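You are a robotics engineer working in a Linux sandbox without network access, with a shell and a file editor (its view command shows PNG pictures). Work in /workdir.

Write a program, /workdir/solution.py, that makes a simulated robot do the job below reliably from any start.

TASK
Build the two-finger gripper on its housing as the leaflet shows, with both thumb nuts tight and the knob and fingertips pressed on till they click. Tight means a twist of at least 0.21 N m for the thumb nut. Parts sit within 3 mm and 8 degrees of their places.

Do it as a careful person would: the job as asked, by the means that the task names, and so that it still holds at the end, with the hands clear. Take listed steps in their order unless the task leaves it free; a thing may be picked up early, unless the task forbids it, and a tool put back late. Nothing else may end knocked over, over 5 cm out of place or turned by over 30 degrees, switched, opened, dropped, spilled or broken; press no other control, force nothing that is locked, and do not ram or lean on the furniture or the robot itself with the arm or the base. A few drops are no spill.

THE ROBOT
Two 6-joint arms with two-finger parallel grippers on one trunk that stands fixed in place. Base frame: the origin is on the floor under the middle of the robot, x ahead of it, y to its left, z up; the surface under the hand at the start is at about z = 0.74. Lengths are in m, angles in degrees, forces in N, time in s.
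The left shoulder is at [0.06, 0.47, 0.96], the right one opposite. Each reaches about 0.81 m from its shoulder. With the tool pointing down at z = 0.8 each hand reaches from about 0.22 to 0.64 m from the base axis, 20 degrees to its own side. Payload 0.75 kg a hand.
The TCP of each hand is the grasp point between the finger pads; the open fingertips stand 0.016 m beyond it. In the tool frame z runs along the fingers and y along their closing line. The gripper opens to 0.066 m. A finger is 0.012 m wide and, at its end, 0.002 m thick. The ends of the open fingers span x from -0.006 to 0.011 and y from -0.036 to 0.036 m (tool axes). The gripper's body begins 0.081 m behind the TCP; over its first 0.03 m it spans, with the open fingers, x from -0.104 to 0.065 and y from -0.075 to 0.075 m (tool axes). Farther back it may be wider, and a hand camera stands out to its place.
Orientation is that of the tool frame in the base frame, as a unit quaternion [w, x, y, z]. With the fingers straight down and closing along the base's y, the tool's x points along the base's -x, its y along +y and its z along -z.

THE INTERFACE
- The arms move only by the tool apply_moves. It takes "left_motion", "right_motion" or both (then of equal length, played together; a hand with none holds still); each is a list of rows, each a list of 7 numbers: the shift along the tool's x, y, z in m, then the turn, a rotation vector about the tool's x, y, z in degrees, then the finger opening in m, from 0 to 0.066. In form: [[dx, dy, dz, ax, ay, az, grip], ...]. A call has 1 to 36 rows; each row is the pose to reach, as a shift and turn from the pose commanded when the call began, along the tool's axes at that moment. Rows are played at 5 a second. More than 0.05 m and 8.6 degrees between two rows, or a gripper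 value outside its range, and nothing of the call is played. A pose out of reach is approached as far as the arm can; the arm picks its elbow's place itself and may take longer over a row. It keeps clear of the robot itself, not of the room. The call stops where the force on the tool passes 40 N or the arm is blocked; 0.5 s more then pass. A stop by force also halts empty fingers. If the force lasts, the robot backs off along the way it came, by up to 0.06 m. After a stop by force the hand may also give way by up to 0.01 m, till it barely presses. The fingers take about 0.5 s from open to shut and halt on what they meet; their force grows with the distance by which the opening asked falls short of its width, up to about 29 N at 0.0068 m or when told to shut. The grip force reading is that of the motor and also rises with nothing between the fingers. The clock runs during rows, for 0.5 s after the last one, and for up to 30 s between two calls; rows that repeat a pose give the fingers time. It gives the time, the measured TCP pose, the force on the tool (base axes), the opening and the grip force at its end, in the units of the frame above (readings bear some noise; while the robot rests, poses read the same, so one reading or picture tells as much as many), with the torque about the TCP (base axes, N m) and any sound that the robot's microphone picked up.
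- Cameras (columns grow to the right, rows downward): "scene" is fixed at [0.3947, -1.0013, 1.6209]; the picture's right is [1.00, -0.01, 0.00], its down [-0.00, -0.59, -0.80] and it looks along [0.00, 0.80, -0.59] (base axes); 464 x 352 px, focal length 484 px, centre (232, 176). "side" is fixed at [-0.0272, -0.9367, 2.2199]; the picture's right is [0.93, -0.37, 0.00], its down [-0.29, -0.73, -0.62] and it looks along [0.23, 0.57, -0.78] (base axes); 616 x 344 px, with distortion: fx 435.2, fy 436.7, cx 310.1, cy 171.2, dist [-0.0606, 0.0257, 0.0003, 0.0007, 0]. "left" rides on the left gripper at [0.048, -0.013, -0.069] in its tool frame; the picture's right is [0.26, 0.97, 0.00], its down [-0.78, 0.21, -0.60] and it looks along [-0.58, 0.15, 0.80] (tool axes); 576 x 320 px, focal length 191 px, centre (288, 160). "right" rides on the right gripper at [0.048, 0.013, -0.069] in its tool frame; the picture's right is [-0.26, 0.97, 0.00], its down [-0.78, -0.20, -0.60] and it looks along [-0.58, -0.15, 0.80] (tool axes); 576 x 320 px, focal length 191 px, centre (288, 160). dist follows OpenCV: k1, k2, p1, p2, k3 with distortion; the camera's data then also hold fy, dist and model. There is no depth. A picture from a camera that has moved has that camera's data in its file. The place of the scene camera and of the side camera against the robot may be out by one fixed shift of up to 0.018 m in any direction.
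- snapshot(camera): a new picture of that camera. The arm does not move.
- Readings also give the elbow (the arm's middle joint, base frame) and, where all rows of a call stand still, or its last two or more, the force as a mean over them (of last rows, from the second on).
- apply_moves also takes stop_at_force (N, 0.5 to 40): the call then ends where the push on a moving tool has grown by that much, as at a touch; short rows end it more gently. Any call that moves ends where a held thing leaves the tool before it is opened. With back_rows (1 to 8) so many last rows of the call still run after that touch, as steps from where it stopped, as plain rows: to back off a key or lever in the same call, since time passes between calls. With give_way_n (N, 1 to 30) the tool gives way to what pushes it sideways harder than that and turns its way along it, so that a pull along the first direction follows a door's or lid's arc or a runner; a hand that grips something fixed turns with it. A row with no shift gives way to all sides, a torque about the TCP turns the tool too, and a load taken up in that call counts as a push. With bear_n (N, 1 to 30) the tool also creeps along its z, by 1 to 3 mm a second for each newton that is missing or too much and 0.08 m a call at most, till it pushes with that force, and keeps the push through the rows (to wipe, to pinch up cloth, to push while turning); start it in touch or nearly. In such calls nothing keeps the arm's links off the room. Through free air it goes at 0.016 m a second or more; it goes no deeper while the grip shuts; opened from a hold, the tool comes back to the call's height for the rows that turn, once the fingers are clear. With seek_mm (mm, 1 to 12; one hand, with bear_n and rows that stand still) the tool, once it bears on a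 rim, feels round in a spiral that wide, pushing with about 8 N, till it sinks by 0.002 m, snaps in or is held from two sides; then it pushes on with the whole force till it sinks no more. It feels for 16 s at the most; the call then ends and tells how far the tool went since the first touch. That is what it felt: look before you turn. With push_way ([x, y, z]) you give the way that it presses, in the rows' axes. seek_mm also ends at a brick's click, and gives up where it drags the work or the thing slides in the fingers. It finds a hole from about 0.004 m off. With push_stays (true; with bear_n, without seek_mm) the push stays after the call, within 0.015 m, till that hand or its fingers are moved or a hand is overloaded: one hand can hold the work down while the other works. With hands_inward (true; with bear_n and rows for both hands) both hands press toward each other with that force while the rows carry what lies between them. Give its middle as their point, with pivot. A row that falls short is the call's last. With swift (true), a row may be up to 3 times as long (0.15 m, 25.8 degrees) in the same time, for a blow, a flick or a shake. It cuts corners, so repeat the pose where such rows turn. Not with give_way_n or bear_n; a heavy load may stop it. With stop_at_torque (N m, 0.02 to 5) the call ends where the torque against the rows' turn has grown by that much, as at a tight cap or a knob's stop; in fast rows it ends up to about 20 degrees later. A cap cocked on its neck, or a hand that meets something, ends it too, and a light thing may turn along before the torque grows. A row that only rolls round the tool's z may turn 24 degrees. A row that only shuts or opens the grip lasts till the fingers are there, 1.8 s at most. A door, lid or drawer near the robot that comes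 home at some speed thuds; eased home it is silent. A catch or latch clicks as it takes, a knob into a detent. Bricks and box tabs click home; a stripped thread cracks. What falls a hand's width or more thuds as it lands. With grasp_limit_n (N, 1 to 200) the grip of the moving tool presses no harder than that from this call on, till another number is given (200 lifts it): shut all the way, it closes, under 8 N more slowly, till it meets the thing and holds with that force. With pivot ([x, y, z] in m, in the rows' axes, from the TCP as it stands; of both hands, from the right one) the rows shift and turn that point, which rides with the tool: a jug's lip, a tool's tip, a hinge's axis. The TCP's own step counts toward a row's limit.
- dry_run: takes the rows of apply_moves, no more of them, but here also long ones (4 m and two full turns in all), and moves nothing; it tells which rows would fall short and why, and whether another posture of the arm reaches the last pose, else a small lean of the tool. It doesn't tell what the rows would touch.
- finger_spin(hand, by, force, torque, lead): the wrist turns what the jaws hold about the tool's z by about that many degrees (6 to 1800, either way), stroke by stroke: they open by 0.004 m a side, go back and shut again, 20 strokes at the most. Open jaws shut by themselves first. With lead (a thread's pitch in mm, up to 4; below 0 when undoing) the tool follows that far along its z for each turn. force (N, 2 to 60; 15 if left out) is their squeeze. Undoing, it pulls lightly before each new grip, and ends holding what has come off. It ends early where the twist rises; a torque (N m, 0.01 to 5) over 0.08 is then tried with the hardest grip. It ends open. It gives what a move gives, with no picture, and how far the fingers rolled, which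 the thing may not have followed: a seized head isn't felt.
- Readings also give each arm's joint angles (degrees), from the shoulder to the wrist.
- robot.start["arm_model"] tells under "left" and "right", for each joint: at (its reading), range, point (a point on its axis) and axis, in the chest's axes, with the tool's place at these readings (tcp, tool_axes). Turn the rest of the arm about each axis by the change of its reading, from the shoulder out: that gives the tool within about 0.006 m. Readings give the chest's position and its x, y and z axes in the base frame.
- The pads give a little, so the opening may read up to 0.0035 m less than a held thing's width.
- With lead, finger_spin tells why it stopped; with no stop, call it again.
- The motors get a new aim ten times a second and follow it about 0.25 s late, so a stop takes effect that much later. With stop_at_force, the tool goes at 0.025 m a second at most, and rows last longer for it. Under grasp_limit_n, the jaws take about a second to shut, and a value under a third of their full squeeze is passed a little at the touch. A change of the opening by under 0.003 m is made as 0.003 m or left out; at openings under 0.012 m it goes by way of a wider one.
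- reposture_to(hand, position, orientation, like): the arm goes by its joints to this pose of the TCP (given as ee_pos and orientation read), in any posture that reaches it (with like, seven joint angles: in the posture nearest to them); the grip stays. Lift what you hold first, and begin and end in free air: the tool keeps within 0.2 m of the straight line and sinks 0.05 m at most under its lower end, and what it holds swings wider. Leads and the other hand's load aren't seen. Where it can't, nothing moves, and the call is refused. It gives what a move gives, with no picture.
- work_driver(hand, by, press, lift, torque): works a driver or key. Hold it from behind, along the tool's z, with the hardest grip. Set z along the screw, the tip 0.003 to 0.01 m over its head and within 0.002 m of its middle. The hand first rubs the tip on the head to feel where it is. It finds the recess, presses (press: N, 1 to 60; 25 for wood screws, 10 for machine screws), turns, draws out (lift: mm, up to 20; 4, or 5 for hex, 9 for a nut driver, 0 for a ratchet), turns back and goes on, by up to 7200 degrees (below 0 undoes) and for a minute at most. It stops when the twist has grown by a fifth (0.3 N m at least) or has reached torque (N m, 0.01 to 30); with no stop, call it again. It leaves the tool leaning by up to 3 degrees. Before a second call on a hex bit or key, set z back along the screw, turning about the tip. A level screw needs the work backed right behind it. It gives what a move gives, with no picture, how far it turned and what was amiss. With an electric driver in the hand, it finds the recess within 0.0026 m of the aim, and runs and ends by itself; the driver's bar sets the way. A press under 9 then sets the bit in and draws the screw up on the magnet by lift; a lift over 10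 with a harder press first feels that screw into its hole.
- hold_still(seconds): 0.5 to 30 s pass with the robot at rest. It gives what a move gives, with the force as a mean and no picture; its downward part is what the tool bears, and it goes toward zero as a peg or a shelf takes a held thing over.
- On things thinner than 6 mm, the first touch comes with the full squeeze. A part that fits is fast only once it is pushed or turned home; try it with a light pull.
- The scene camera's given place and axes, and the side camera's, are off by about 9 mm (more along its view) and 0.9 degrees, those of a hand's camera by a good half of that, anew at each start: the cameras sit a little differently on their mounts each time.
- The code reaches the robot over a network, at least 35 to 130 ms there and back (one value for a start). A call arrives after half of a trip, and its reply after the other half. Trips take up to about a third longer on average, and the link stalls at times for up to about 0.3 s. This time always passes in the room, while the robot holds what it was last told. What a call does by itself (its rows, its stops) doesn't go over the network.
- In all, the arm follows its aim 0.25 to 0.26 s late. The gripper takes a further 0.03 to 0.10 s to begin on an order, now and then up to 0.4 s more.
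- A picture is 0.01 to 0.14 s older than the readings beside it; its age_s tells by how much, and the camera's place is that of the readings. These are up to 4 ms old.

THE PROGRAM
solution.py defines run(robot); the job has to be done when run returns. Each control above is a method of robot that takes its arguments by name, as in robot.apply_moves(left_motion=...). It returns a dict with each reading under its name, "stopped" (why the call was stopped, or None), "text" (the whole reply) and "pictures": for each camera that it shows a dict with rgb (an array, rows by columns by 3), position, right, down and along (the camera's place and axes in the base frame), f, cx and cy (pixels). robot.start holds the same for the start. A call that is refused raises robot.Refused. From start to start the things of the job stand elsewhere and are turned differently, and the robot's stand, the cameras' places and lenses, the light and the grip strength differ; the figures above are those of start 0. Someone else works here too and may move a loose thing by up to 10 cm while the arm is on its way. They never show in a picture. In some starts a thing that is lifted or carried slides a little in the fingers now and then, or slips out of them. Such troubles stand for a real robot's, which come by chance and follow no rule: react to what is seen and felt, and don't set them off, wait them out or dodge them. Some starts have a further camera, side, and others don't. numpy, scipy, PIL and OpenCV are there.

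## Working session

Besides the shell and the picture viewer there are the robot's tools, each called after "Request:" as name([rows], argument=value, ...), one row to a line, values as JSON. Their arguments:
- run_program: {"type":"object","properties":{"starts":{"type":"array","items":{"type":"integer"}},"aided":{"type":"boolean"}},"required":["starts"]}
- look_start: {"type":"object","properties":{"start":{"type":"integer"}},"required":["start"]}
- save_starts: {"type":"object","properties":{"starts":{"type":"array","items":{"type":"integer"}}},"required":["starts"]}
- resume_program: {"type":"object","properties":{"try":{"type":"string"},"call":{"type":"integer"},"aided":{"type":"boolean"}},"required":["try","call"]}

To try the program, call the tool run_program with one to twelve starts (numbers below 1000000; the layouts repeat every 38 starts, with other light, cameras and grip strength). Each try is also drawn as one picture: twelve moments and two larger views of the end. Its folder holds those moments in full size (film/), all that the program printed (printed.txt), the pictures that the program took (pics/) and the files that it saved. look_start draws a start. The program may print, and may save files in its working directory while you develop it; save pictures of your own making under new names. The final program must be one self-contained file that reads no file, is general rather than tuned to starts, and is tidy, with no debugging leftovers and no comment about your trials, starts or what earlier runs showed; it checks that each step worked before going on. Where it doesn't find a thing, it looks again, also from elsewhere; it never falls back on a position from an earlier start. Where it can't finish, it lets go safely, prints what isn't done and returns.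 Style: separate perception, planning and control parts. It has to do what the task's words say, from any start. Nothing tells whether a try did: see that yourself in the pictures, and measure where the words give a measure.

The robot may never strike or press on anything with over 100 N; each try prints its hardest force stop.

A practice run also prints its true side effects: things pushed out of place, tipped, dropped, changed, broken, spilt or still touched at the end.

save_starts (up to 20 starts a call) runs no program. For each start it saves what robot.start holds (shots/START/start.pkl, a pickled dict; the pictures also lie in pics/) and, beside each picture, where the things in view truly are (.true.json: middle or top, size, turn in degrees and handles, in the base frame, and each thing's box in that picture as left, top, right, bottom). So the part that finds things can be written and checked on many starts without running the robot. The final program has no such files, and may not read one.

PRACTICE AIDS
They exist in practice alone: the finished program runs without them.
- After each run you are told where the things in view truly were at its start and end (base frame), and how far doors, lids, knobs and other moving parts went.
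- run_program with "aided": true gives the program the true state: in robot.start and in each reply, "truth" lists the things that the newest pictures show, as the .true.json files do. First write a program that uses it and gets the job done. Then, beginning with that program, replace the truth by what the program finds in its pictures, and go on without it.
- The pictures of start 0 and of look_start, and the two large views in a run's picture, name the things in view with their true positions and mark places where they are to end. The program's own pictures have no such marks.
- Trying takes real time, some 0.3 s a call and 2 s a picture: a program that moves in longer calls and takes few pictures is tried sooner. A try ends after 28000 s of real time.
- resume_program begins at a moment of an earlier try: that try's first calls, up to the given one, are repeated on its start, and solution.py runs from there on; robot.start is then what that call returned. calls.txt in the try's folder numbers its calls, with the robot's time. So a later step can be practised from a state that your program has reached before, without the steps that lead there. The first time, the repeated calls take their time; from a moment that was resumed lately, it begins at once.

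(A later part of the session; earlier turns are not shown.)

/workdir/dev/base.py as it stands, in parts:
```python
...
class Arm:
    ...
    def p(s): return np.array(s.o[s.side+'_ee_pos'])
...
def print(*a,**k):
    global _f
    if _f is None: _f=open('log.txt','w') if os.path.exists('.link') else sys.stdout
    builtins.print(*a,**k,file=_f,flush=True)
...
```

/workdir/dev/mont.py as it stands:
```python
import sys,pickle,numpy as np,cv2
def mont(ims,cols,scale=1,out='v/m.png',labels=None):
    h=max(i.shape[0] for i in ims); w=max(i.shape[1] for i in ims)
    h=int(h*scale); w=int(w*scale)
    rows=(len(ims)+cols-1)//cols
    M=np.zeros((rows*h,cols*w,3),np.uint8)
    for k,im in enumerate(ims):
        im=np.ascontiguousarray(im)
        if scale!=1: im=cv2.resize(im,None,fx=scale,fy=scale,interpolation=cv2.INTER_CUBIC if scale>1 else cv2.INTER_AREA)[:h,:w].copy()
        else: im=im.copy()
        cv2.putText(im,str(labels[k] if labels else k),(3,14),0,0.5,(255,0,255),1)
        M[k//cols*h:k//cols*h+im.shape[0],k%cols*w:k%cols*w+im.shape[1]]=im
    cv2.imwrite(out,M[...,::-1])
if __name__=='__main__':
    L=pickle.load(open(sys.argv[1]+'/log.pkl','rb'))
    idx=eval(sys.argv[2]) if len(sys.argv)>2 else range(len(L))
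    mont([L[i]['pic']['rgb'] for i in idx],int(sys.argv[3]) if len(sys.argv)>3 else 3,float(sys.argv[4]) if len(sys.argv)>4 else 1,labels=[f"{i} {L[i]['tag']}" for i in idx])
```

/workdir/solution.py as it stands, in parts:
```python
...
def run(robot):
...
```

```bash
cd /workdir; mkdir -p src; cat > src/a_geometry.py <<'E'
import cv2
import numpy as np
from scipy.spatial.transform import Rotation

MM = 1e-3
UP = np.array([0.0, 0.0, 1.0])


# ======================================================================================
# Geometry
# ======================================================================================

def unit(v):
    v = np.asarray(v, float)
    return v / np.maximum(np.linalg.norm(v, axis=-1, keepdims=True), 1e-12)


def turn(vector):
    """Rotation matrix of a rotation vector in radians."""
    return cv2.Rodrigues(np.array(vector, float))[0]


def turn_of(R):
    return Rotation.from_matrix(R[:3, :3]).as_rotvec()


def frame(p=(0, 0, 0), R=None):
    T = np.eye(4)
    T[:3, 3] = p
    if R is not None:
        T[:3, :3] = R
    return T


def about_z(degrees, p=(0, 0, 0)):
    return frame(p, turn(UP * np.radians(degrees)))


def inverse(T):
    return frame(-T[:3, :3].T @ T[:3, 3], T[:3, :3].T)


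def carry(T, points):
    return np.asarray(points, float) @ T[:3, :3].T + T[:3, 3]


def twisted(T, twist, centre=(0, 0, 0)):
    """T shifted by twist[:3] and turned by twist[3:] about centre, all in the outer frame."""
    R = turn(twist[3:])
    return frame(R @ (T[:3, 3] - centre) + centre + twist[:3], R @ T[:3, :3])


def twist_between(A, B, centre):
    """The twist about centre that takes A to B."""
    M = B @ inverse(A)
    return np.r_[carry(M, centre) - centre, turn_of(M)]


def yaw_of(T):
    return np.degrees(np.arctan2(T[1, 0] - T[0, 1], T[0, 0] + T[1, 1]))


def tilt_of(T):
    return np.degrees(np.arccos(np.clip(T[2, 2], -1, 1)))


def wrap(degrees, period=360.0):
    return (degrees + period / 2) % period - period / 2


def cross(a, b):
    a, b = np.asarray(a), np.asarray(b)
    return np.stack([a[..., 1] * b[..., 2] - a[..., 2] * b[..., 1],
                     a[..., 2] * b[..., 0] - a[..., 0] * b[..., 2],
                     a[..., 0] * b[..., 1] - a[..., 1] * b[..., 0]], -1)
E
cat > src/b_shapes.py <<'E'


# ======================================================================================
# Solid models (sizes in mm)
# ======================================================================================

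def disc(diameter, z, x=0.0, y=0.0, sides=32):
    a = np.arange(sides) * 2 * np.pi / sides
    r = diameter / 2 * (1 + (np.pi / sides) ** 2 / 3)
    return np.c_[x + r * np.cos(a), y + r * np.sin(a), np.full(sides, float(z))]


def rect(length, width, z, x=0.0, y=0.0, corner=0.0):
    points = []
    for k, (sx, sy) in enumerate(((1, 1), (-1, 1), (-1, -1), (1, -1))):
        for a in np.radians(90 * k + (np.linspace(0, 90, 5) if corner else np.zeros(1))):
            points.append([x + sx * (length / 2 - corner) + corner * np.cos(a),
                           y + sy * (width / 2 - corner) + corner * np.sin(a), z])
    return np.array(points)


class Solid:
    """A convex body lofted through rings of points from the bottom up, with its colour and its holes."""

    def __init__(self, colour, *rings, holes=()):
        self.colour = colour
        self.rings = np.array(rings, float) * MM
        self.holes = holes
        a, b = self.rings[:-1], self.rings[1:]
        self.sides = unit(cross(np.roll(b, -1, 1) - a, b - np.roll(a, -1, 1)))
        self.caps = [sign * unit(cross(r, np.roll(r, -1, 0)).sum(0))
                     for sign, r in ((-1, self.rings[0]), (1, self.rings[-1]))]
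        self.corners = self.rings.reshape(-1, 3)
        self.middle = (self.corners.min(0) + self.corners.max(0)) / 2
        self.radius = np.linalg.norm(self.corners - self.middle, axis=1).max()
        self.normals = np.vstack([self.sides.reshape(-1, 3)] + self.caps)
        self.offsets = (self.corners @ self.normals.T).max(0)

    def edges(self, hollow=False):
        """Both ends of each edge and the outward normals of the faces that meet in it."""
        rings, count = self.rings, self.rings.shape[1]
        sides = -self.sides if hollow else self.sides
        faces = np.concatenate([np.tile(self.caps[0], (1, count, 1)), sides, np.tile(self.caps[1], (1, count, 1))])
        level = rings, np.roll(rings, -1, 1), faces[:-1], faces[1:]
        rising = rings[:-1], rings[1:], sides, np.roll(sides, 1, 1)
        return [np.vstack([a.reshape(-1, 3), b.reshape(-1, 3)]) for a, b in zip(level, rising)]

    def span(self, origin, ways, grow=0.0):
        """Where the rays origin + t * ways enter and leave the body, and the face that they enter by."""
        rate = ways @ self.normals.T
        rate[np.abs(rate) < 1e-12] = 1e-12
        t = (self.offsets + grow - self.normals @ origin) / rate
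        entries = np.where(rate < 0, t, -np.inf)
        return entries.max(1), np.where(rate > 0, t, np.inf).min(1), entries.argmax(1)


class Shape:
    """Several solids as one rigid thing, with sample points along all its edges."""

    def __init__(self, *solids, spacing=1.5):
        self.solids = solids
        groups = [(s.edges(), k) for k, s in enumerate(solids)]
        groups += [(h.edges(hollow=True), k) for k, s in enumerate(solids) for h in s.holes]
        a, b, n1, n2 = (np.vstack([g[i] for g, _ in groups]) for i in range(4))
        owner = np.concatenate([np.full(len(g[0]), k) for g, k in groups])
        length = np.linalg.norm(b - a, axis=1)
        counts = np.maximum(np.round(length / (spacing * MM)), 1).astype(int)
        edge = np.repeat(np.arange(len(a)), counts)
        along = np.concatenate([(np.arange(n) + 0.5) / n for n in counts])
        self.steps = ((b - a) / counts[:, None])[edge]
        self.points = a[edge] + (b - a)[edge] * along[:, None]
        self.n1, self.n2, self.owner = n1[edge], n2[edge], owner[edge]
        self.crease = (self.n1 * self.n2).sum(1) < np.cos(np.radians(28))
        self.corners = np.vstack([s.corners for s in solids])
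        self.low, self.high = self.corners.min(0), self.corners.max(0)
        self.middle = (self.low + self.high) / 2
        self.radius = np.linalg.norm(self.corners - self.middle, axis=1).max()

    def outline(self, eye):
        """Which samples lie on a silhouette or on a crease that faces the eye, and which on a silhouette."""
        rays = self.points - eye
        front1, front2 = (rays * self.n1).sum(1) < 0, (rays * self.n2).sum(1) < 0
        return (front1 ^ front2) | (self.crease & (front1 | front2)), front1 ^ front2

    def hides(self, eye, points, grow=-0.15 * MM):
        """Which points this shape hides from the eye (both in the shape's frame)."""
        hidden = np.zeros(len(points), bool)
        ways = points - eye
        far = np.linalg.norm(ways, axis=1)
        ways = ways / far[:, None]
        for solid in self.solids:
            offset = solid.middle - eye
            depth, reach = ways @ offset, solid.radius + abs(grow)
            near = np.flatnonzero(~hidden & (offset @ offset - depth ** 2 < reach ** 2) & (depth - reach < far))
            if not len(near):
                continue
            enter, leave, _ = solid.span(eye, ways[near], grow)
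            leave = np.minimum(leave, far[near])
            hit = (enter < leave) & (leave > 0)
            near, enter, leave = near[hit], enter[hit], leave[hit]
            solid_there = np.ones(len(near), bool)
            for hole in solid.holes if len(near) else ():
                first, last, _ = hole.span(eye, ways[near], 0.15 * MM)
                solid_there &= ~((first <= enter) & (last >= leave))
            hidden[near[solid_there]] = True
        return hidden


def cylinder(colour, diameter, z0, z1, x=0.0, y=0.0, top=0.0, foot=0.0, holes=(), sides=32):
    """An upright cylinder whose top and foot may be chamfered."""
    profile = [(diameter - 2 * foot, z0)] * bool(foot) + [(diameter, z0 + foot), (diameter, z1 - top)]
    profile += [(diameter - 2 * top, z1)] * bool(top)
    return Solid(colour, *[disc(d, z, x, y, sides) for d, z in profile], holes=holes)


def block(colour, length, width, z0, z1, x=0.0, y=0.0, top=0.0, corner=0.0, holes=()):
    """An upright box whose corners may be rounded and whose top may be chamfered."""
    profile = [(0, z0), (0, z1 - top)] + [(top, z1)] * bool(top)
    return Solid(colour, *[rect(length - 2 * c, width - 2 * c, z, x, y, max(corner - c, 0.1) if corner else 0)
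                           for c, z in profile], holes=holes)


def bore(diameter, z0, z1, x=0.0, y=0.0, lead=0.0):
    return cylinder(None, diameter, z0, z1, x, y, sides=24) if not lead else Solid(
        None, *[disc(d, z, x, y, 24) for d, z in ((diameter, z0), (diameter, z1 - lead), (diameter + 2 * lead, z1))])


def slot(length, width, z0, z1, x=0.0, y=0.0, lead=0.0):
    return Solid(None, *[rect(length + 2 * c, width + 2 * c, z, x, y)
                         for c, z in [(0, z0), (0, z1 - lead)] + [(lead, z1)] * bool(lead)])
E
cat > dev/v0.py <<'E'
exec(open('/workdir/src/a_geometry.py').read()); exec(open('/workdir/src/b_shapes.py').read())
import pickle,json,sys,time
sys.path.insert(0,'/workdir/dev')
from mont import mont
np.set_printoptions(precision=4,suppress=True,linewidth=170)
class View:
    def __init__(s,pic):
        s.rgb=pic['rgb']; s.f=pic['f']; s.c=np.array([pic['cx']-.5,pic['cy']-.5])
        R=np.array([pic['right'],pic['down'],pic['along']]).T; u,_,v=np.linalg.svd(R)
        s.T=frame(pic['position'],u@v); s.T0=s.T.copy(); s._img=None
    @property
    def img(s):
        if s._img is None:
            x=s.rgb.astype(np.float32)/255; s._img=cv2.GaussianBlur(x**0.6,(0,0),0.6)
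        return s._img
    def project(s,X):
        P=carry(inverse(s.T),X); z=np.maximum(P[...,2:],1e-3); return P[...,:2]/z*s.f+s.c
    def ray(s,uv):
        uv=np.asarray(uv,float); return np.concatenate([(uv-s.c)/s.f,np.ones(uv.shape[:-1]+(1,))],-1)@s.T[:3,:3].T
    def onz(s,uv,z):
        d=s.ray(uv); return s.T[:3,3]+d*((z-s.T[2,3])/d[...,2:])
    def fingermask(s):
        if not hasattr(s,'_fm'):
            g=s.rgb.max(2); m=(g<0.3*np.percentile(g,85)).astype(np.uint8); m=cv2.morphologyEx(m,cv2.MORPH_OPEN,np.ones((3,3)))
            s._fm=m
        return s._fm
def visible(view,shape,T,others=(),mask=None):
    eye=carry(inverse(T),view.T[:3,3]); keep,sil=shape.outline(eye); idx=np.flatnonzero(keep)
    X=carry(T,shape.points[idx]); P=carry(inverse(view.T),X); uv=view.project(X); h,w=view.rgb.shape[:2]
    ok=(P[:,2]>0.02)&(uv[:,0]>3)&(uv[:,0]<w-4)&(uv[:,1]>3)&(uv[:,1]<h-4)
    idx,X,uv=idx[ok],X[ok],uv[ok]
    if mask is not None:
        ok=mask[np.round(uv[:,1]).astype(int),np.round(uv[:,0]).astype(int)]==0; idx,X=idx[ok],X[ok]
    ok=~shape.hides(eye,shape.points[idx]); idx,X=idx[ok],X[ok]
    for sh,To in others:
        Ti=inverse(To); ok=~sh.hides(carry(Ti,view.T[:3,3]),carry(Ti,X),0.3*MM); idx,X=idx[ok],X[ok]
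    return idx
class Probe:
    def __init__(s,view,shape,T,idx,reach):
        s.idx=idx; s.X=X=carry(T,shape.points[idx]); st=shape.steps[idx]@T[:3,:3].T
        s.uv=uv=view.project(X); t=view.project(X+st*0.01)-uv; ln=np.linalg.norm(t,axis=1)*100; t=unit(t); s.n=n=np.c_[-t[:,1],t[:,0]]
        s.w=np.minimum(ln/2.5,1)
        P=carry(inverse(view.T),X); g=np.c_[n,-(n*P[:,:2]).sum(1)/P[:,2]]*(view.f/P[:,2:]); s.g=g@view.T[:3,:3].T
        o=np.arange(-reach-1,reach+1.01,0.5); prof=0
        for k in (-0.8,0,0.8):
            xy=(uv[:,None]+t[:,None]*k+n[:,None]*o[None,:,None]).astype(np.float32)
            prof=prof+cv2.remap(view.img,xy[...,0],xy[...,1],cv2.INTER_LINEAR,borderMode=cv2.BORDER_REPLICATE)/3
        G=np.linalg.norm(prof[:,2:]-prof[:,:-2],axis=2); o=o[1:-1]
        a,b,c=G[:,:-2],G[:,1:-1],G[:,2:]; pk=np.where((b>a)&(b>=c),b,0)
        K=min(4,pk.shape[1]); j=np.argsort(-pk,1)[:,:K]; tk=lambda A:np.take_along_axis(A,j,1)
        a,b,c=tk(a),tk(b),tk(c); s.s=tk(pk); s.d=o[1:-1][j]+0.25*(a-c)/np.minimum(a-2*b+c,-1e-9)*(s.s>0)
        s.s=s.s**2/(s.s**2+0.05**2)*np.minimum(1,s.s/np.maximum(s.s.max(1,keepdims=True),1e-6)*1.5)
    def J(s,centre): return np.c_[s.g,cross(s.X-centre,s.g)]
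    def match(s,shift,sigma):
        e=s.d-shift[:,None]; p=s.s*np.exp(-0.5*(e/sigma)**2); tot=p.sum(1)
        return (p*s.d).sum(1)/(tot+1e-9), s.w*tot/(tot+0.15)*np.minimum(1,(s.s*p).sum(1)/(tot+1e-9))
def draw(view,items,S=3,roi=None,gamma=0.7,col=(255,0,255)):
    im=(255*(view.rgb/255.)**gamma).astype(np.uint8); h,w=im.shape[:2]
    x0,y0,x1,y1=roi or (0,0,w,h)
    im=cv2.warpAffine(im,np.array([[S,0,-S*x0+(S-1)/2],[0,S,-S*y0+(S-1)/2]],float),(int((x1-x0)*S),int((y1-y0)*S)),flags=cv2.INTER_CUBIC)
    for k,(sh,T) in enumerate(items):
        idx=visible(view,sh,T,items[:k]+items[k+1:])
        if not len(idx): continue
        uv=(view.project(carry(T,sh.points[idx]))-[x0,y0])*S+(S-1)/2
        for u in uv: cv2.circle(im,(int(round(u[0]*16)),int(round(u[1]*16))),10 if S<5 else 16,col,-1,cv2.LINE_AA,4)
    return im
def truth(start):
    return json.load(open(f'/workdir/shots/{start}/pics/000_scene.true.json'))['things']
def tpose(t): return about_z(t['yaw'],[t['centre'][0],t['centre'][1],t['foot_top_z'][0]])
E
python3 - <<'E'
exec(open('dev/v0.py').read())
from scipy.optimize import least_squares
L=pickle.load(open('runs/008_start15/log.pkl','rb'))
# hand-picked points in the enlarged montage
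def px(i,x,y):
    ox,oy,qx,qy={33:(150,0,0,0),36:(180,40,900,0),31:(200,30,0,600),35:(150,0,900,600)}[i]
    return np.array([(x-qx+.5)/3-.5+ox,(y-qy+.5)/3-.5+oy])
names=['zt','zp','cx','cy','sx','dx','dy','stx','slw','sll','zs']
def pts(p):
    zt,zp,cx,cy,sx,dx,dy,stx,slw,sll,zs=p
    return dict(motor=[0,0,zt],cap=[cx,cy,zt],d1=[dx,-dy,zt],d2=[-dx,dy,zt],s1=[stx,0,zt],s2=[-stx,0,zt],t1=[stx,0,104],t2=[-stx,0,104],
      Pmp=[-94,49,zp],Pmm=[-94,-49,zp],Ppp=[94,49,zp],Ppm=[94,-49,zp],Bmp=[-74,27,zt],Bmm=[-74,-27,zt],Bpp=[74,27,zt],Bpm=[74,-27,zt],
      Lmp=[sx-slw,sll,zt],Lmm=[sx-slw,-sll,zt],Lpp=[sx+slw,sll,zt],Lpm=[sx+slw,-sll,zt])
obs={33:dict(motor=(370,210),cap=(450,146),d1=(545,153),d2=(210,270),Pmp=(108,262),Pmm=(283,446),Ppm=(680,152),Bmm=(260,419),Bpm=(636,120),Bmp=(139,290),Lmp=(234,238),Lpp=(264,205),Lmm=(322,346),Lpm=(354,318),s1=(553,60)),
 36:dict(motor=(1304,343),cap=(1387,307),d1=(1465,324),d2=(1154,367),Pmp=(1039,305),Ppp=(1488,56),Bmp=(1087,378),Bpp=(1498,170),Bmm=(1165,477),s1=(1487,260),s2=(1148,420),t1=(1565,325),t2=(1128,513)),
 31:dict(motor=(364,968),cap=(284,1006),d1=(202,998),d2=(542,939),Bpm=(135,1012),Bmm=(596,777),Bpp=(224,1090),Ppm=(78,915),s1=(205,1045),s2=(573,879),t1=(190,1168),t2=(660,1003)),
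 35:dict(motor=(1297,824),cap=(1353,931),d1=(1330,1018),Lmm=(1119,719),Lpm=(1164,783),Lpp=(1332,668),Bpm=(1342,1086),Bpp=(1497,1003),Ppp=(1526,965),Ppm=(1303,1084),s1=(1405,1022))}
V={i:View(L[i]['pic']) for i in obs}; TH=about_z(-90,[.396,.038,.74])
def res(x):
    P=pts(x[:11]); r=[]
    for k,i in enumerate(obs):
        v=V[i]; v.T=twisted(v.T0,x[11+6*k:17+6*k],v.T0[:3,3])
        for n,u in obs[i].items(): r+=list(v.project(carry(TH,np.array(P[n])*MM))-px(i,*u))
    return np.r_[r,(x[10]-104)]
r=least_squares(res,np.r_[50,8,30,0,-30,50,15,60,8,22,104,np.zeros(24)],x_scale=np.r_[np.ones(11),np.ones(24)*1e-3])
print(dict(zip(names,r.x[:11].round(1))),np.std(r.fun))
for k in range(4): print((r.x[11+6*k:14+6*k]*1e3).round(1),np.degrees(r.x[14+6*k:17+6*k]).round(1))
E
```

```text
{'zt': np.float64(55.0), 'zp': np.float64(13.5), 'cx': np.float64(29.8), 'cy': np.float64(-0.2), 'sx': np.float64(-30.7), 'dx': np.float64(50.4), 'dy': np.float64(18.1), 'stx': np.float64(63.6), 'slw': np.float64(7.2), 'sll': np.float64(21.3), 'zs': np.float64(104.0)} 0.5613592499237096
[ 3.3 -5.   0.4] [ 2.2 -2.2 -0.8]
[ 5.4 -3.6  0.2] [ 2.4 -1.8  0.3]
[-3.9 -0.7 -0.6] [ 1.9 -1.1  0. ]
[ 1.9 -2.9  3.9] [ 4.2 -1.8 -0.9]
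```

```bash
cd /workdir; cat > dev/models.py <<'E'
P0={
'housing':dict(zp=8,zb=22,zt=50,L=150,W=56,PL=190,PW=100,cr=4,pr=4,dm=34,lead=1.2,cx=30,dc=18,sx=-31,sw=13,sl=41,dx=50.5,dy=18,dd=11,stx=64,ds=8,zs=104),
'guide':dict(L=150,W=56,H=30,cr=4,pl=84,pw=46,zf=16,lead=1.0,dh=9,hx=64,dc=9,rx=30,ry=11,rl=22,rw=3,rz=22),
'cover':dict(L=150,W=56,H=9,cr=4,hx=64,dh=9,dc=18,wx=28,wl=24,ww=18,lead=1.0),
'motor':dict(d=32,h=36,ds=7,H=63,band=6,c=0.8),
'capacitor':dict(d=16,H=32,c=1.0,dt=11),
'pin':dict(d=10,H=26,c=1.0),
'knob':dict(d=22,H=13,c=1.0),
'board':dict(t=12,L=40,H=33),
'bush':dict(d=22,H=17,dn=17,zn=8,db=13),
'nut':dict(d=28,H=24,dn=19,zn=12,db=9),
'washer':dict(d=23,H=4,db=9),
'pinion':dict(d=24,h=14,ds=12,H=40,c=1),
'tip':dict(a=15,b=22,H=22,cr=2,c=1),
}
class NS:
    def __init__(s,d): s.__dict__.update(d)
def build(name,d):
    p=NS(d)
    if name=='housing':
        return [block('steel',p.PL,p.PW,0,p.zp,corner=p.pr),
          block('slate',p.L,p.W,p.zb,p.zt,corner=p.cr,holes=[bore(p.dm,p.zt-20,p.zt,lead=p.lead),bore(p.dc,p.zt-20,p.zt,p.cx,lead=p.lead),slot(p.sw,p.sl,p.zt-20,p.zt,p.sx,lead=p.lead),bore(p.dd,p.zt-14,p.zt,p.dx,-p.dy,p.lead),bore(p.dd,p.zt-14,p.zt,-p.dx,p.dy,p.lead)]),
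          cylinder('steel',p.ds,p.zt,p.zs,p.stx,sides=16),cylinder('steel',p.ds,p.zt,p.zs,-p.stx,sides=16)]
    if name=='guide':
        return [block('white',p.L,p.W,0,p.H,corner=p.cr,holes=[slot(p.pl,p.pw,p.zf,p.H,lead=p.lead),bore(p.dh,0,p.H,p.hx),bore(p.dh,0,p.H,-p.hx),bore(p.dc,0,p.zf)]),
          block('white',p.rl,p.rw,p.zf,p.rz,-p.rx,p.ry),block('white',p.rl,p.rw,p.zf,p.rz,p.rx,-p.ry)]
    if name=='cover':
        return [block('blue',p.L,p.W,0,p.H,corner=p.cr,holes=[bore(p.dh,0,p.H,p.hx,lead=p.lead),bore(p.dh,0,p.H,-p.hx,lead=p.lead),bore(p.dc,0,p.H,lead=p.lead),slot(p.wl,p.ww,0,p.H,p.wx,lead=p.lead),slot(p.wl,p.ww,0,p.H,-p.wx,lead=p.lead)])]
    if name=='motor': return [cylinder('black',p.d,0,p.band),cylinder('steel',p.d,p.band,p.h),cylinder('steel',p.ds,p.h,p.H,sides=16)]
    if name=='capacitor': return [cylinder('navy',p.d,0,p.H)]
    if name=='pin': return [cylinder('steel',p.d,0,p.H,top=p.c,sides=24)]
    if name=='knob': return [cylinder('red',p.d,0,p.H)]
    if name=='board': return [block('green',p.t,p.L,0,p.H)]
    if name in('bush','nut'): return [cylinder('black',p.dn,0,p.zn),cylinder('black',p.d,p.zn,p.H,holes=[bore(p.db,p.zn,p.H)])]
    if name=='washer': return [cylinder('steel',p.d,0,p.H,holes=[bore(p.db,0,p.H)])]
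    if name=='pinion': return [cylinder('brass',p.d,0,p.h),cylinder('brass',p.ds,p.h,p.H,top=p.c,sides=24)]
    if name=='tip': return [block('orange',p.a,p.b,0,p.H,corner=p.cr)]
KIND={'gripper housing':'housing','motor':'motor','driver board':'board','capacitor':'capacitor','rack guide':'guide','gripper cover':'cover','pinion':'pinion','guide bush':'bush','dowel pin':'pin','toothed rack':'rack','thick washer':'washer','gripper finger':'finger','pinion knob':'knob','thumb nut':'nut'}
import os
if os.path.exists('/workdir/dev/params.json'):
    for k,v in json.load(open('/workdir/dev/params.json')).items():
        for a in v:
            if k in P0 and a in P0[k]: P0[k][a]=v[a]
def mkshape(n,d=None): return Shape(*build(n,d or P0[n]))
def dpoints(name,d,eps=0.01):
    """derivative of the sample points by each parameter"""
    base=mkshape(name,d); out={}
    def ends(dd):
        so=build(name,dd); g=[s.edges() for s in so]+[h.edges(True) for s in so for h in s.holes]
        return np.vstack([x[0] for x in g]),np.vstack([x[1] for x in g])
    a,b=ends(d); counts=np.maximum(np.round(np.linalg.norm(b-a,axis=1)/(1.5*MM)),1).astype(int)
    e=np.repeat(np.arange(len(a)),counts); t=np.concatenate([(np.arange(n)+.5)/n for n in counts])[:,None]
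    for k in d:
        a2,b2=ends({**d,k:d[k]+eps}); out[k]=((a2-a)[e]*(1-t)+(b2-b)[e]*t)/eps
    return base,out
def fmask(view):
    m=view.fingermask(); n,l=cv2.connectedComponents(m); keep=np.zeros(n,bool); keep[l[-1]]=True; keep[0]=False
    m=keep[l].astype(np.uint8); m[:85]=0
    return cv2.dilate(m,np.ones((7,7)))
def fitcam(view,items,mask,sched=((24,10),(14,5),(7,2.5),(4,1.2),(3,0.8)),prior=(0.01,0.06)):
    """items: (shape,T,use)"""
    for reach,sg in sched:
        pr=[]
        for k,(sh,T,use) in enumerate(items):
            if not use: continue
            idx=visible(view,sh,T,[(a,b) for j,(a,b,_) in enumerate(items) if j!=k],mask)
            if len(idx)>5: pr.append(Probe(view,sh,T,idx,reach))
        if not pr: return None,0
        c=view.T[:3,3].copy(); Js=[-p.J(c) for p in pr]; x=np.zeros(6); Pi=np.diag(np.repeat(1/np.array(prior)**2,3)); x0=twist_between(view.T,view.T0,c)
        for it in range(8):
            H=Pi.copy(); b=Pi@x0; sw=0; st=0
            for p,J in zip(pr,Js):
                d,w=p.match(J@x,sg); sw+=w.sum(); st+=p.w.sum(); w=w/sg**2*0.2; H+=J.T@(J*w[:,None]); b+=J.T@(w*d)
            x=np.linalg.solve(H,b)
        view.T=twisted(view.T,x,c)
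    return H,sw/st
E
cat > dev/t1.py <<'E'
exec(open('dev/v0.py').read()); exec(open('dev/models.py').read())
L=pickle.load(open('runs/009_start15/log.pkl','rb'))
SHP={n:mkshape(n) for n in P0}
items=[(SHP[KIND[t['name']]],tpose(t),t['name'] in('gripper housing','rack guide','gripper cover')) for t in truth(15) if KIND[t['name']] in SHP]
ims=[]
for i in (0,3,7,11,17,22):
    v=View(L[i]['pic']); t=time.time(); H,q=fitcam(v,items,fmask(v)); x=twist_between(v.T0,v.T,v.T0[:3,3])
    print(i,q,x[:3]*1e3,np.degrees(x[3:]),time.time()-t)
    ims.append(draw(v,[(a,b) for a,b,_ in items],2,(60,0,520,240)))
mont(ims,2)
E
python3 dev/t1.py
```

```text
0 0.5500499077595717 [ 6.7783  2.1555 -6.435 ] [ 1.3605 -1.6413  0.7351] 0.09777355194091797
3 0.6493689230423074 [ 1.6142  1.665  -7.3441] [ 2.5853 -0.6741 -1.5096] 0.060698747634887695
7 0.700852469076839 [ 3.3397  3.0384 -4.0508] [ 2.0752 -1.4034  0.5093] 0.060991764068603516
11 0.619453929376074 [-4.829  -7.0744 -9.1068] [ 2.4802 -1.8633 -0.2137] 0.07617521286010742
17 0.573614319221915 [-6.7374 -5.59   -9.6718] [ 2.0135 -2.3466 -1.0929] 0.07594490051269531
22 0.650103528127946 [ 3.3576 -7.4814 -7.6958] [ 3.0774 -2.1995 -0.3791] 0.08472633361816406
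```

View /workdir/v/m.png

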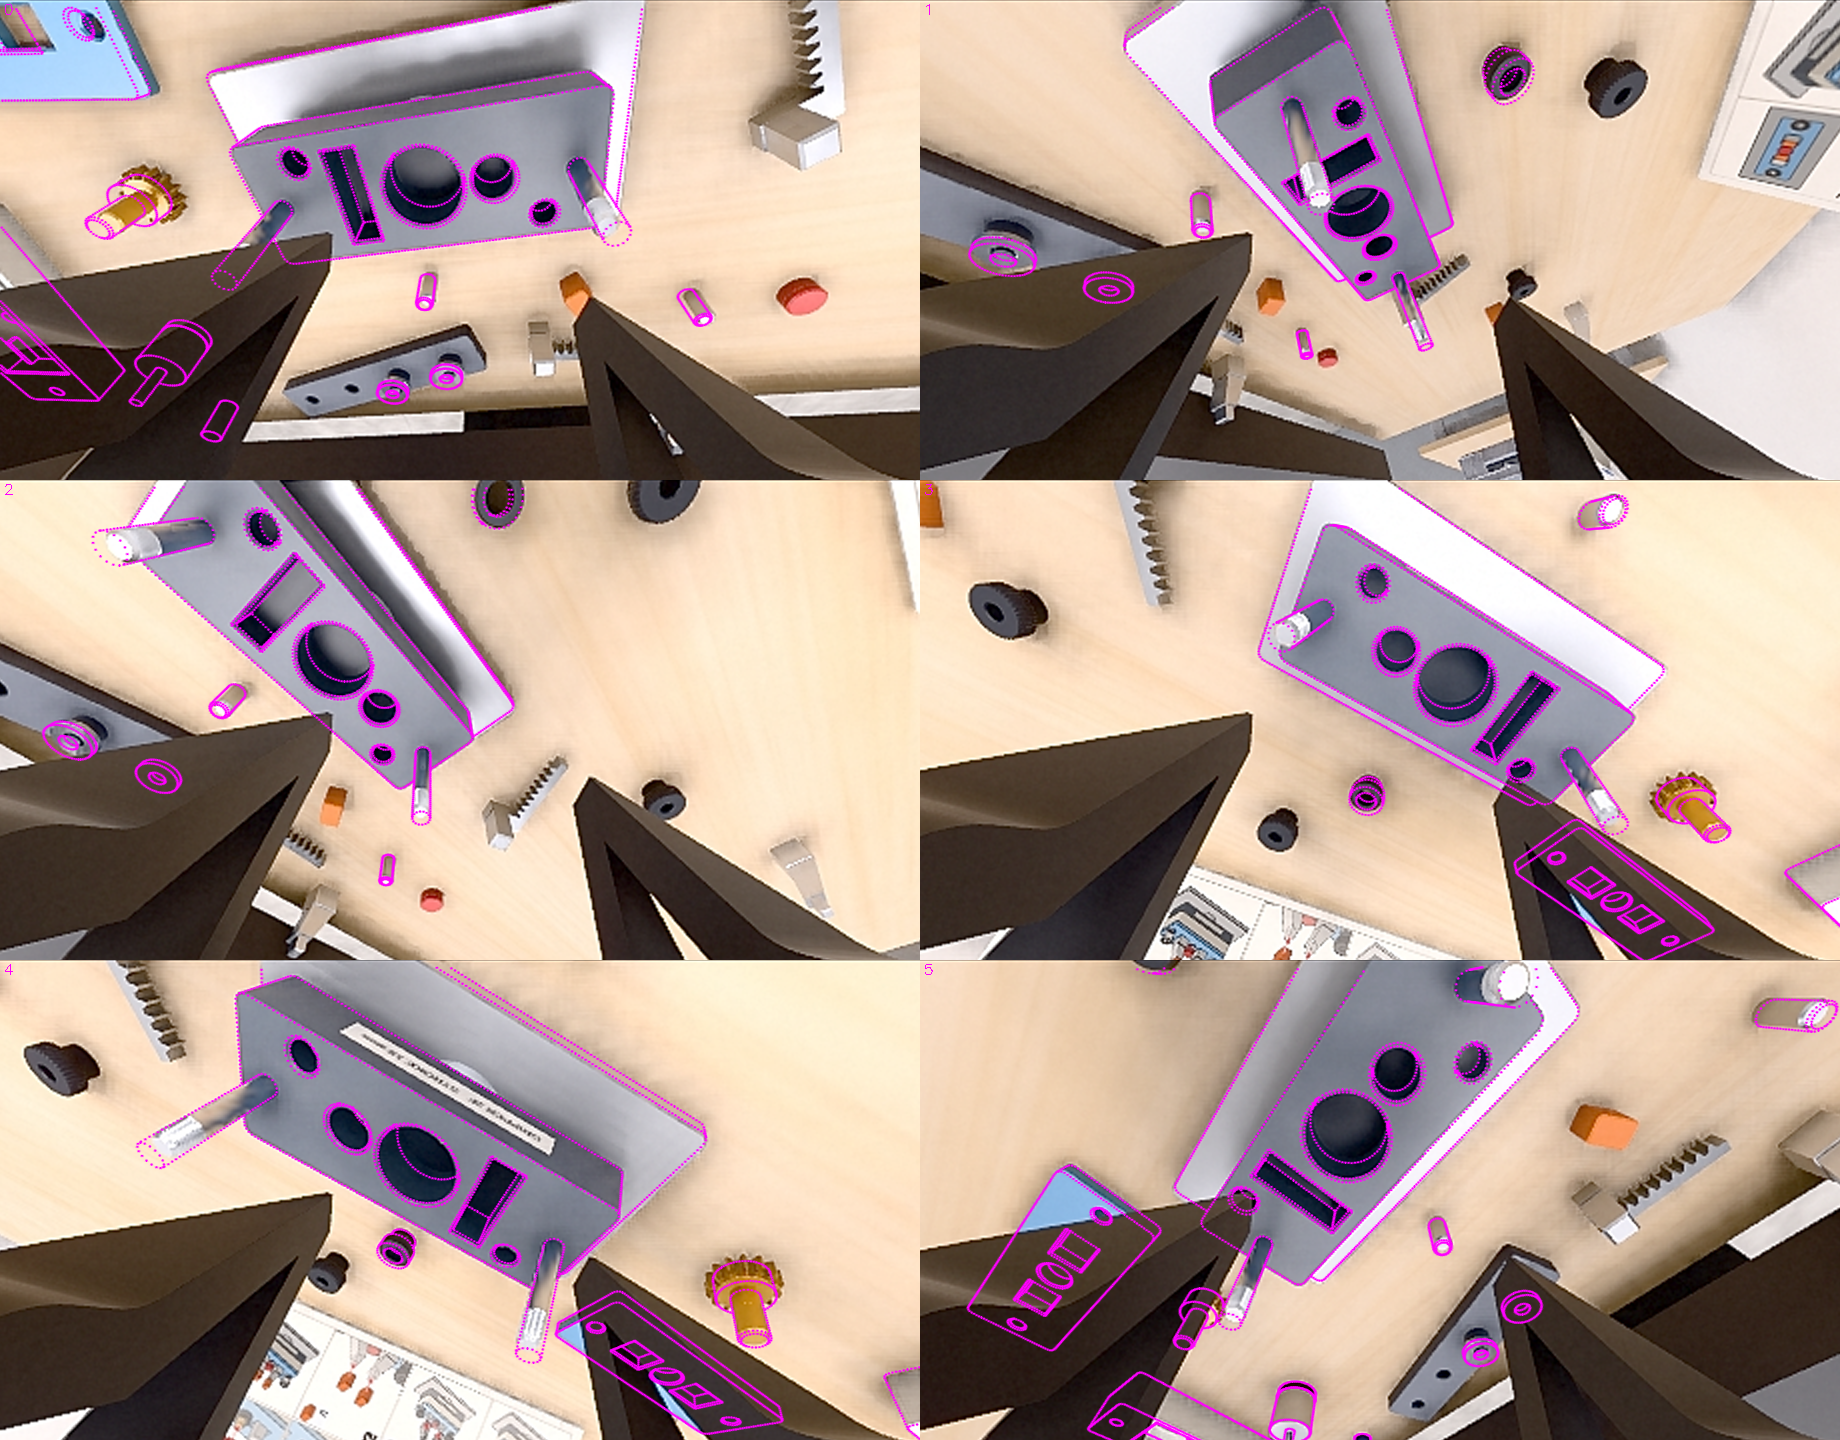

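```bash
cd /workdir; cat > dev/ba.py <<'E'
exec(open('/workdir/dev/v0.py').read()); exec(open('/workdir/dev/models.py').read())
FIXED={'housing':['PL','PW'],'guide':[],'cover':[]}
def load(run,sel=None,extra=None):
    st=int(run.split('start')[1]); L=pickle.load(open(f'/workdir/runs/{run}/log.pkl','rb'))
    objs=[dict(kind=KIND[t['name']],T=tpose(t),T0=tpose(t),sig=0.0004) for t in truth(st)]
    for k,x,y,a in (extra or []): objs.append(dict(kind=k,T=about_z(a,[x,y,.74]),T0=about_z(a,[x,y,.74]),sig=0.01))
    views=[]
    for i,l in enumerate(L):
        if sel and not sel(i,l): continue
        v=View(l['pic']); v.l=l; v.i=i; v.mask=fmask(v); views.append(v)
    return dict(run=run,objs=objs,views=views)
def bundle(sets,kinds,free,sched,psig=1.0,verbose=True):
    for reach,sg in sched:
        SH_={}; DP={}
        for n in P0:
            if n in free: SH_[n],DP[n]=dpoints(n,P0[n])
            else: SH_[n]=mkshape(n)
        pn=[(n,k) for n in free for k in P0[n] if k not in FIXED.get(n,[])]; pi={x:i for i,x in enumerate(pn)}; N=len(pn)
        for S in sets:
            for o in S['objs']: o['col']=N; N+=3
        terms=[]
        for S in sets:
            ob=[o for o in S['objs'] if o['kind'] in SH_]
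            for v in S['views']:
                if getattr(v,'bad',0): continue
                tv=[]; c=v.T[:3,3].copy()
                for o in ob:
                    if o['kind'] not in kinds or o.get('skip'): continue
                    sh=SH_[o['kind']]; P=carry(inverse(v.T),carry(o['T'],sh.middle))
                    if P[2]<0.03 or np.linalg.norm(P)>0.4: continue
                    idx=visible(v,sh,o['T'],[(SH_[b['kind']],b['T']) for b in ob if b is not o and np.linalg.norm(b['T'][:2,3]-o['T'][:2,3])<0.2],v.mask)
                    if len(idx)<8: continue
                    p=Probe(v,sh,o['T'],idx,reach); cols=[o['col']+k for k in range(3)]; J=p.J(o['T'][:3,3])[:,[0,1,5]]
                    if o['kind'] in free:
                        ks=[k for k in P0[o['kind']] if (o['kind'],k) in pi]; gl=p.g@o['T'][:3,:3]
                        J=np.c_[J,np.array([(gl*DP[o['kind']][k][idx]).sum(1) for k in ks]).T]; cols+=[pi[o['kind'],k] for k in ks]
                    p.w=p.w*min(1,0.15/np.linalg.norm(P))
                    tv.append((p,-p.J(c),J,np.array(cols),o))
                terms.append([v,tv,np.zeros(6),c])
        x=np.zeros(N)
        for it in range(6):
            H=np.zeros((N,N)); b=np.zeros(N); H[np.arange(len(pn)),np.arange(len(pn))]=1/psig**2
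            for S in sets:
                for o in S['objs']:
                    k=o['col']+np.arange(3); w=1/np.array([o['sig'],o['sig'],o['sig']*15])**2*10; H[k,k]+=w; b[k]+=w*twist_between(o['T'],o['T0'],o['T'][:3,3])[[0,1,5]]
            back=[]; se=0; sw=0
            for v,tv,xc,c in terms:
                Pi=np.diag(np.repeat(1/np.array(getattr(v,'prior',[0.01,0.06]))**2,3)); A=Pi.copy(); ba=Pi@twist_between(v.T,getattr(v,'Tp',v.T0),c); B=np.zeros((6,N)); qs=qt=1e-9
                for p,Jc,J,cols,o in tv:
                    sh=Jc@xc+J@x[cols]; d,w=p.match(sh,sg); se+=(w*(d-sh)**2).sum(); sw+=w.sum(); qs+=w.sum(); qt+=p.w.sum(); w=w/sg**2*0.2
                    A+=Jc.T@(Jc*w[:,None]); ba+=Jc.T@(w*d); B[:,cols]+=Jc.T@(J*w[:,None]); H[np.ix_(cols,cols)]+=J.T@(J*w[:,None]); b[cols]+=J.T@(w*d)
                Ai=np.linalg.inv(A); H-=B.T@Ai@B; b-=B.T@Ai@ba; back.append((Ai,ba,B)); v.q=qs/qt; v.H=A; v.n=qs
            x=np.linalg.solve(H,b)
            for t,(Ai,ba,B) in zip(terms,back): t[2]=Ai@(ba-B@x)
        for v,tv,xc,c in terms: v.T=twisted(v.T,xc,c)
        for S in sets:
            for o in S['objs']:
                d=x[o['col']:o['col']+3]; o['T']=twisted(o['T'],np.array([d[0],d[1],0,0,0,d[2]]),o['T'][:3,3])
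        for (n,k),i in pi.items(): P0[n][k]=float(P0[n][k]+x[i])
        if verbose: print('sg',sg,'rms',np.sqrt(se/sw),'q',np.mean([t[0].q for t in terms]))
    sd=np.sqrt(np.diag(np.linalg.inv(H)))
    for n in free: print(n,' '.join('%s=%.2f%s'%(k,P0[n][k],'?' if (n,k) in pi and sd[pi[n,k]]>0.3 else '') for k in P0[n]))
def savep(): json.dump(P0,open('/workdir/dev/params.json','w'))
def initcams(S,use=('housing','guide','cover')):
    SHP={n:mkshape(n) for n in P0}
    items=[(SHP[o['kind']],o['T'],o['kind'] in use) for o in S['objs'] if o['kind'] in SHP]
    for v in S['views']:
        H,v.q=fitcam(v,items,v.mask); v.bad=v.q<0.4
def dump(sets,name): pickle.dump([dict(run=S['run'],objs=S['objs'],views=[dict(i=v.i,T=v.T,T0=v.T0,q=v.q,n=getattr(v,'n',0),H=getattr(v,'H',None),bad=getattr(v,'bad',0),l={k:x for k,x in v.l.items() if k not in('pic','truth')}) for v in S['views']]) for S in sets],open(f'/workdir/dev/{name}.pkl','wb'))
E
cat > dev/t2.py <<'E'
exec(open('dev/ba.py').read())
P0['housing'].update(zp=10,zb=24,zt=52,zs=102)
sets=[load(r,lambda i,l:l['tag']=='rand') for r in ('009_start15','009_start4','009_start10')]
for S in sets: initcams(S); print([round(v.q,2) for v in S['views'] if v.q<0.5])
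bundle(sets,['housing','guide','cover','pin','pinion','motor','capacitor','bush'],['housing'],[(6,2.5),(5,1.5),(4,1.0),(3,0.7),(3,0.6)])
savep(); dump(sets,'ba1')
E
time python3 dev/t2.py
```

```text
[np.float64(0.32)]
[np.float64(0.26), np.float64(0.42), np.float64(0.43), np.float64(0.42), np.float64(0.34), np.float64(0.49), np.float64(0.48)]
[]
sg 2.5 rms 0.7652734454993975 q 0.7380559475115601
sg 1.5 rms 0.5320761714054574 q 0.722219649161392
sg 1.0 rms 0.43370455836903016 q 0.7080573739317297
sg 0.7 rms 0.3868250406961038 q 0.6914833161030564
sg 0.6 rms 0.36722448898575977 q 0.6788256667009233
housing zp=12.41 zb=23.88 zt=52.77 L=150.75 W=56.30 PL=190.00 PW=100.00 cr=4.21 pr=4.60 dm=33.38 lead=0.03 cx=29.74 dc=17.02 sx=-31.14 sw=13.23 sl=41.49 dx=50.25 dy=18.14 dd=10.67 stx=63.39 ds=7.61 zs=102.55
real	0m23.243s
user	0m22.998s
sys	0m0.831s
```

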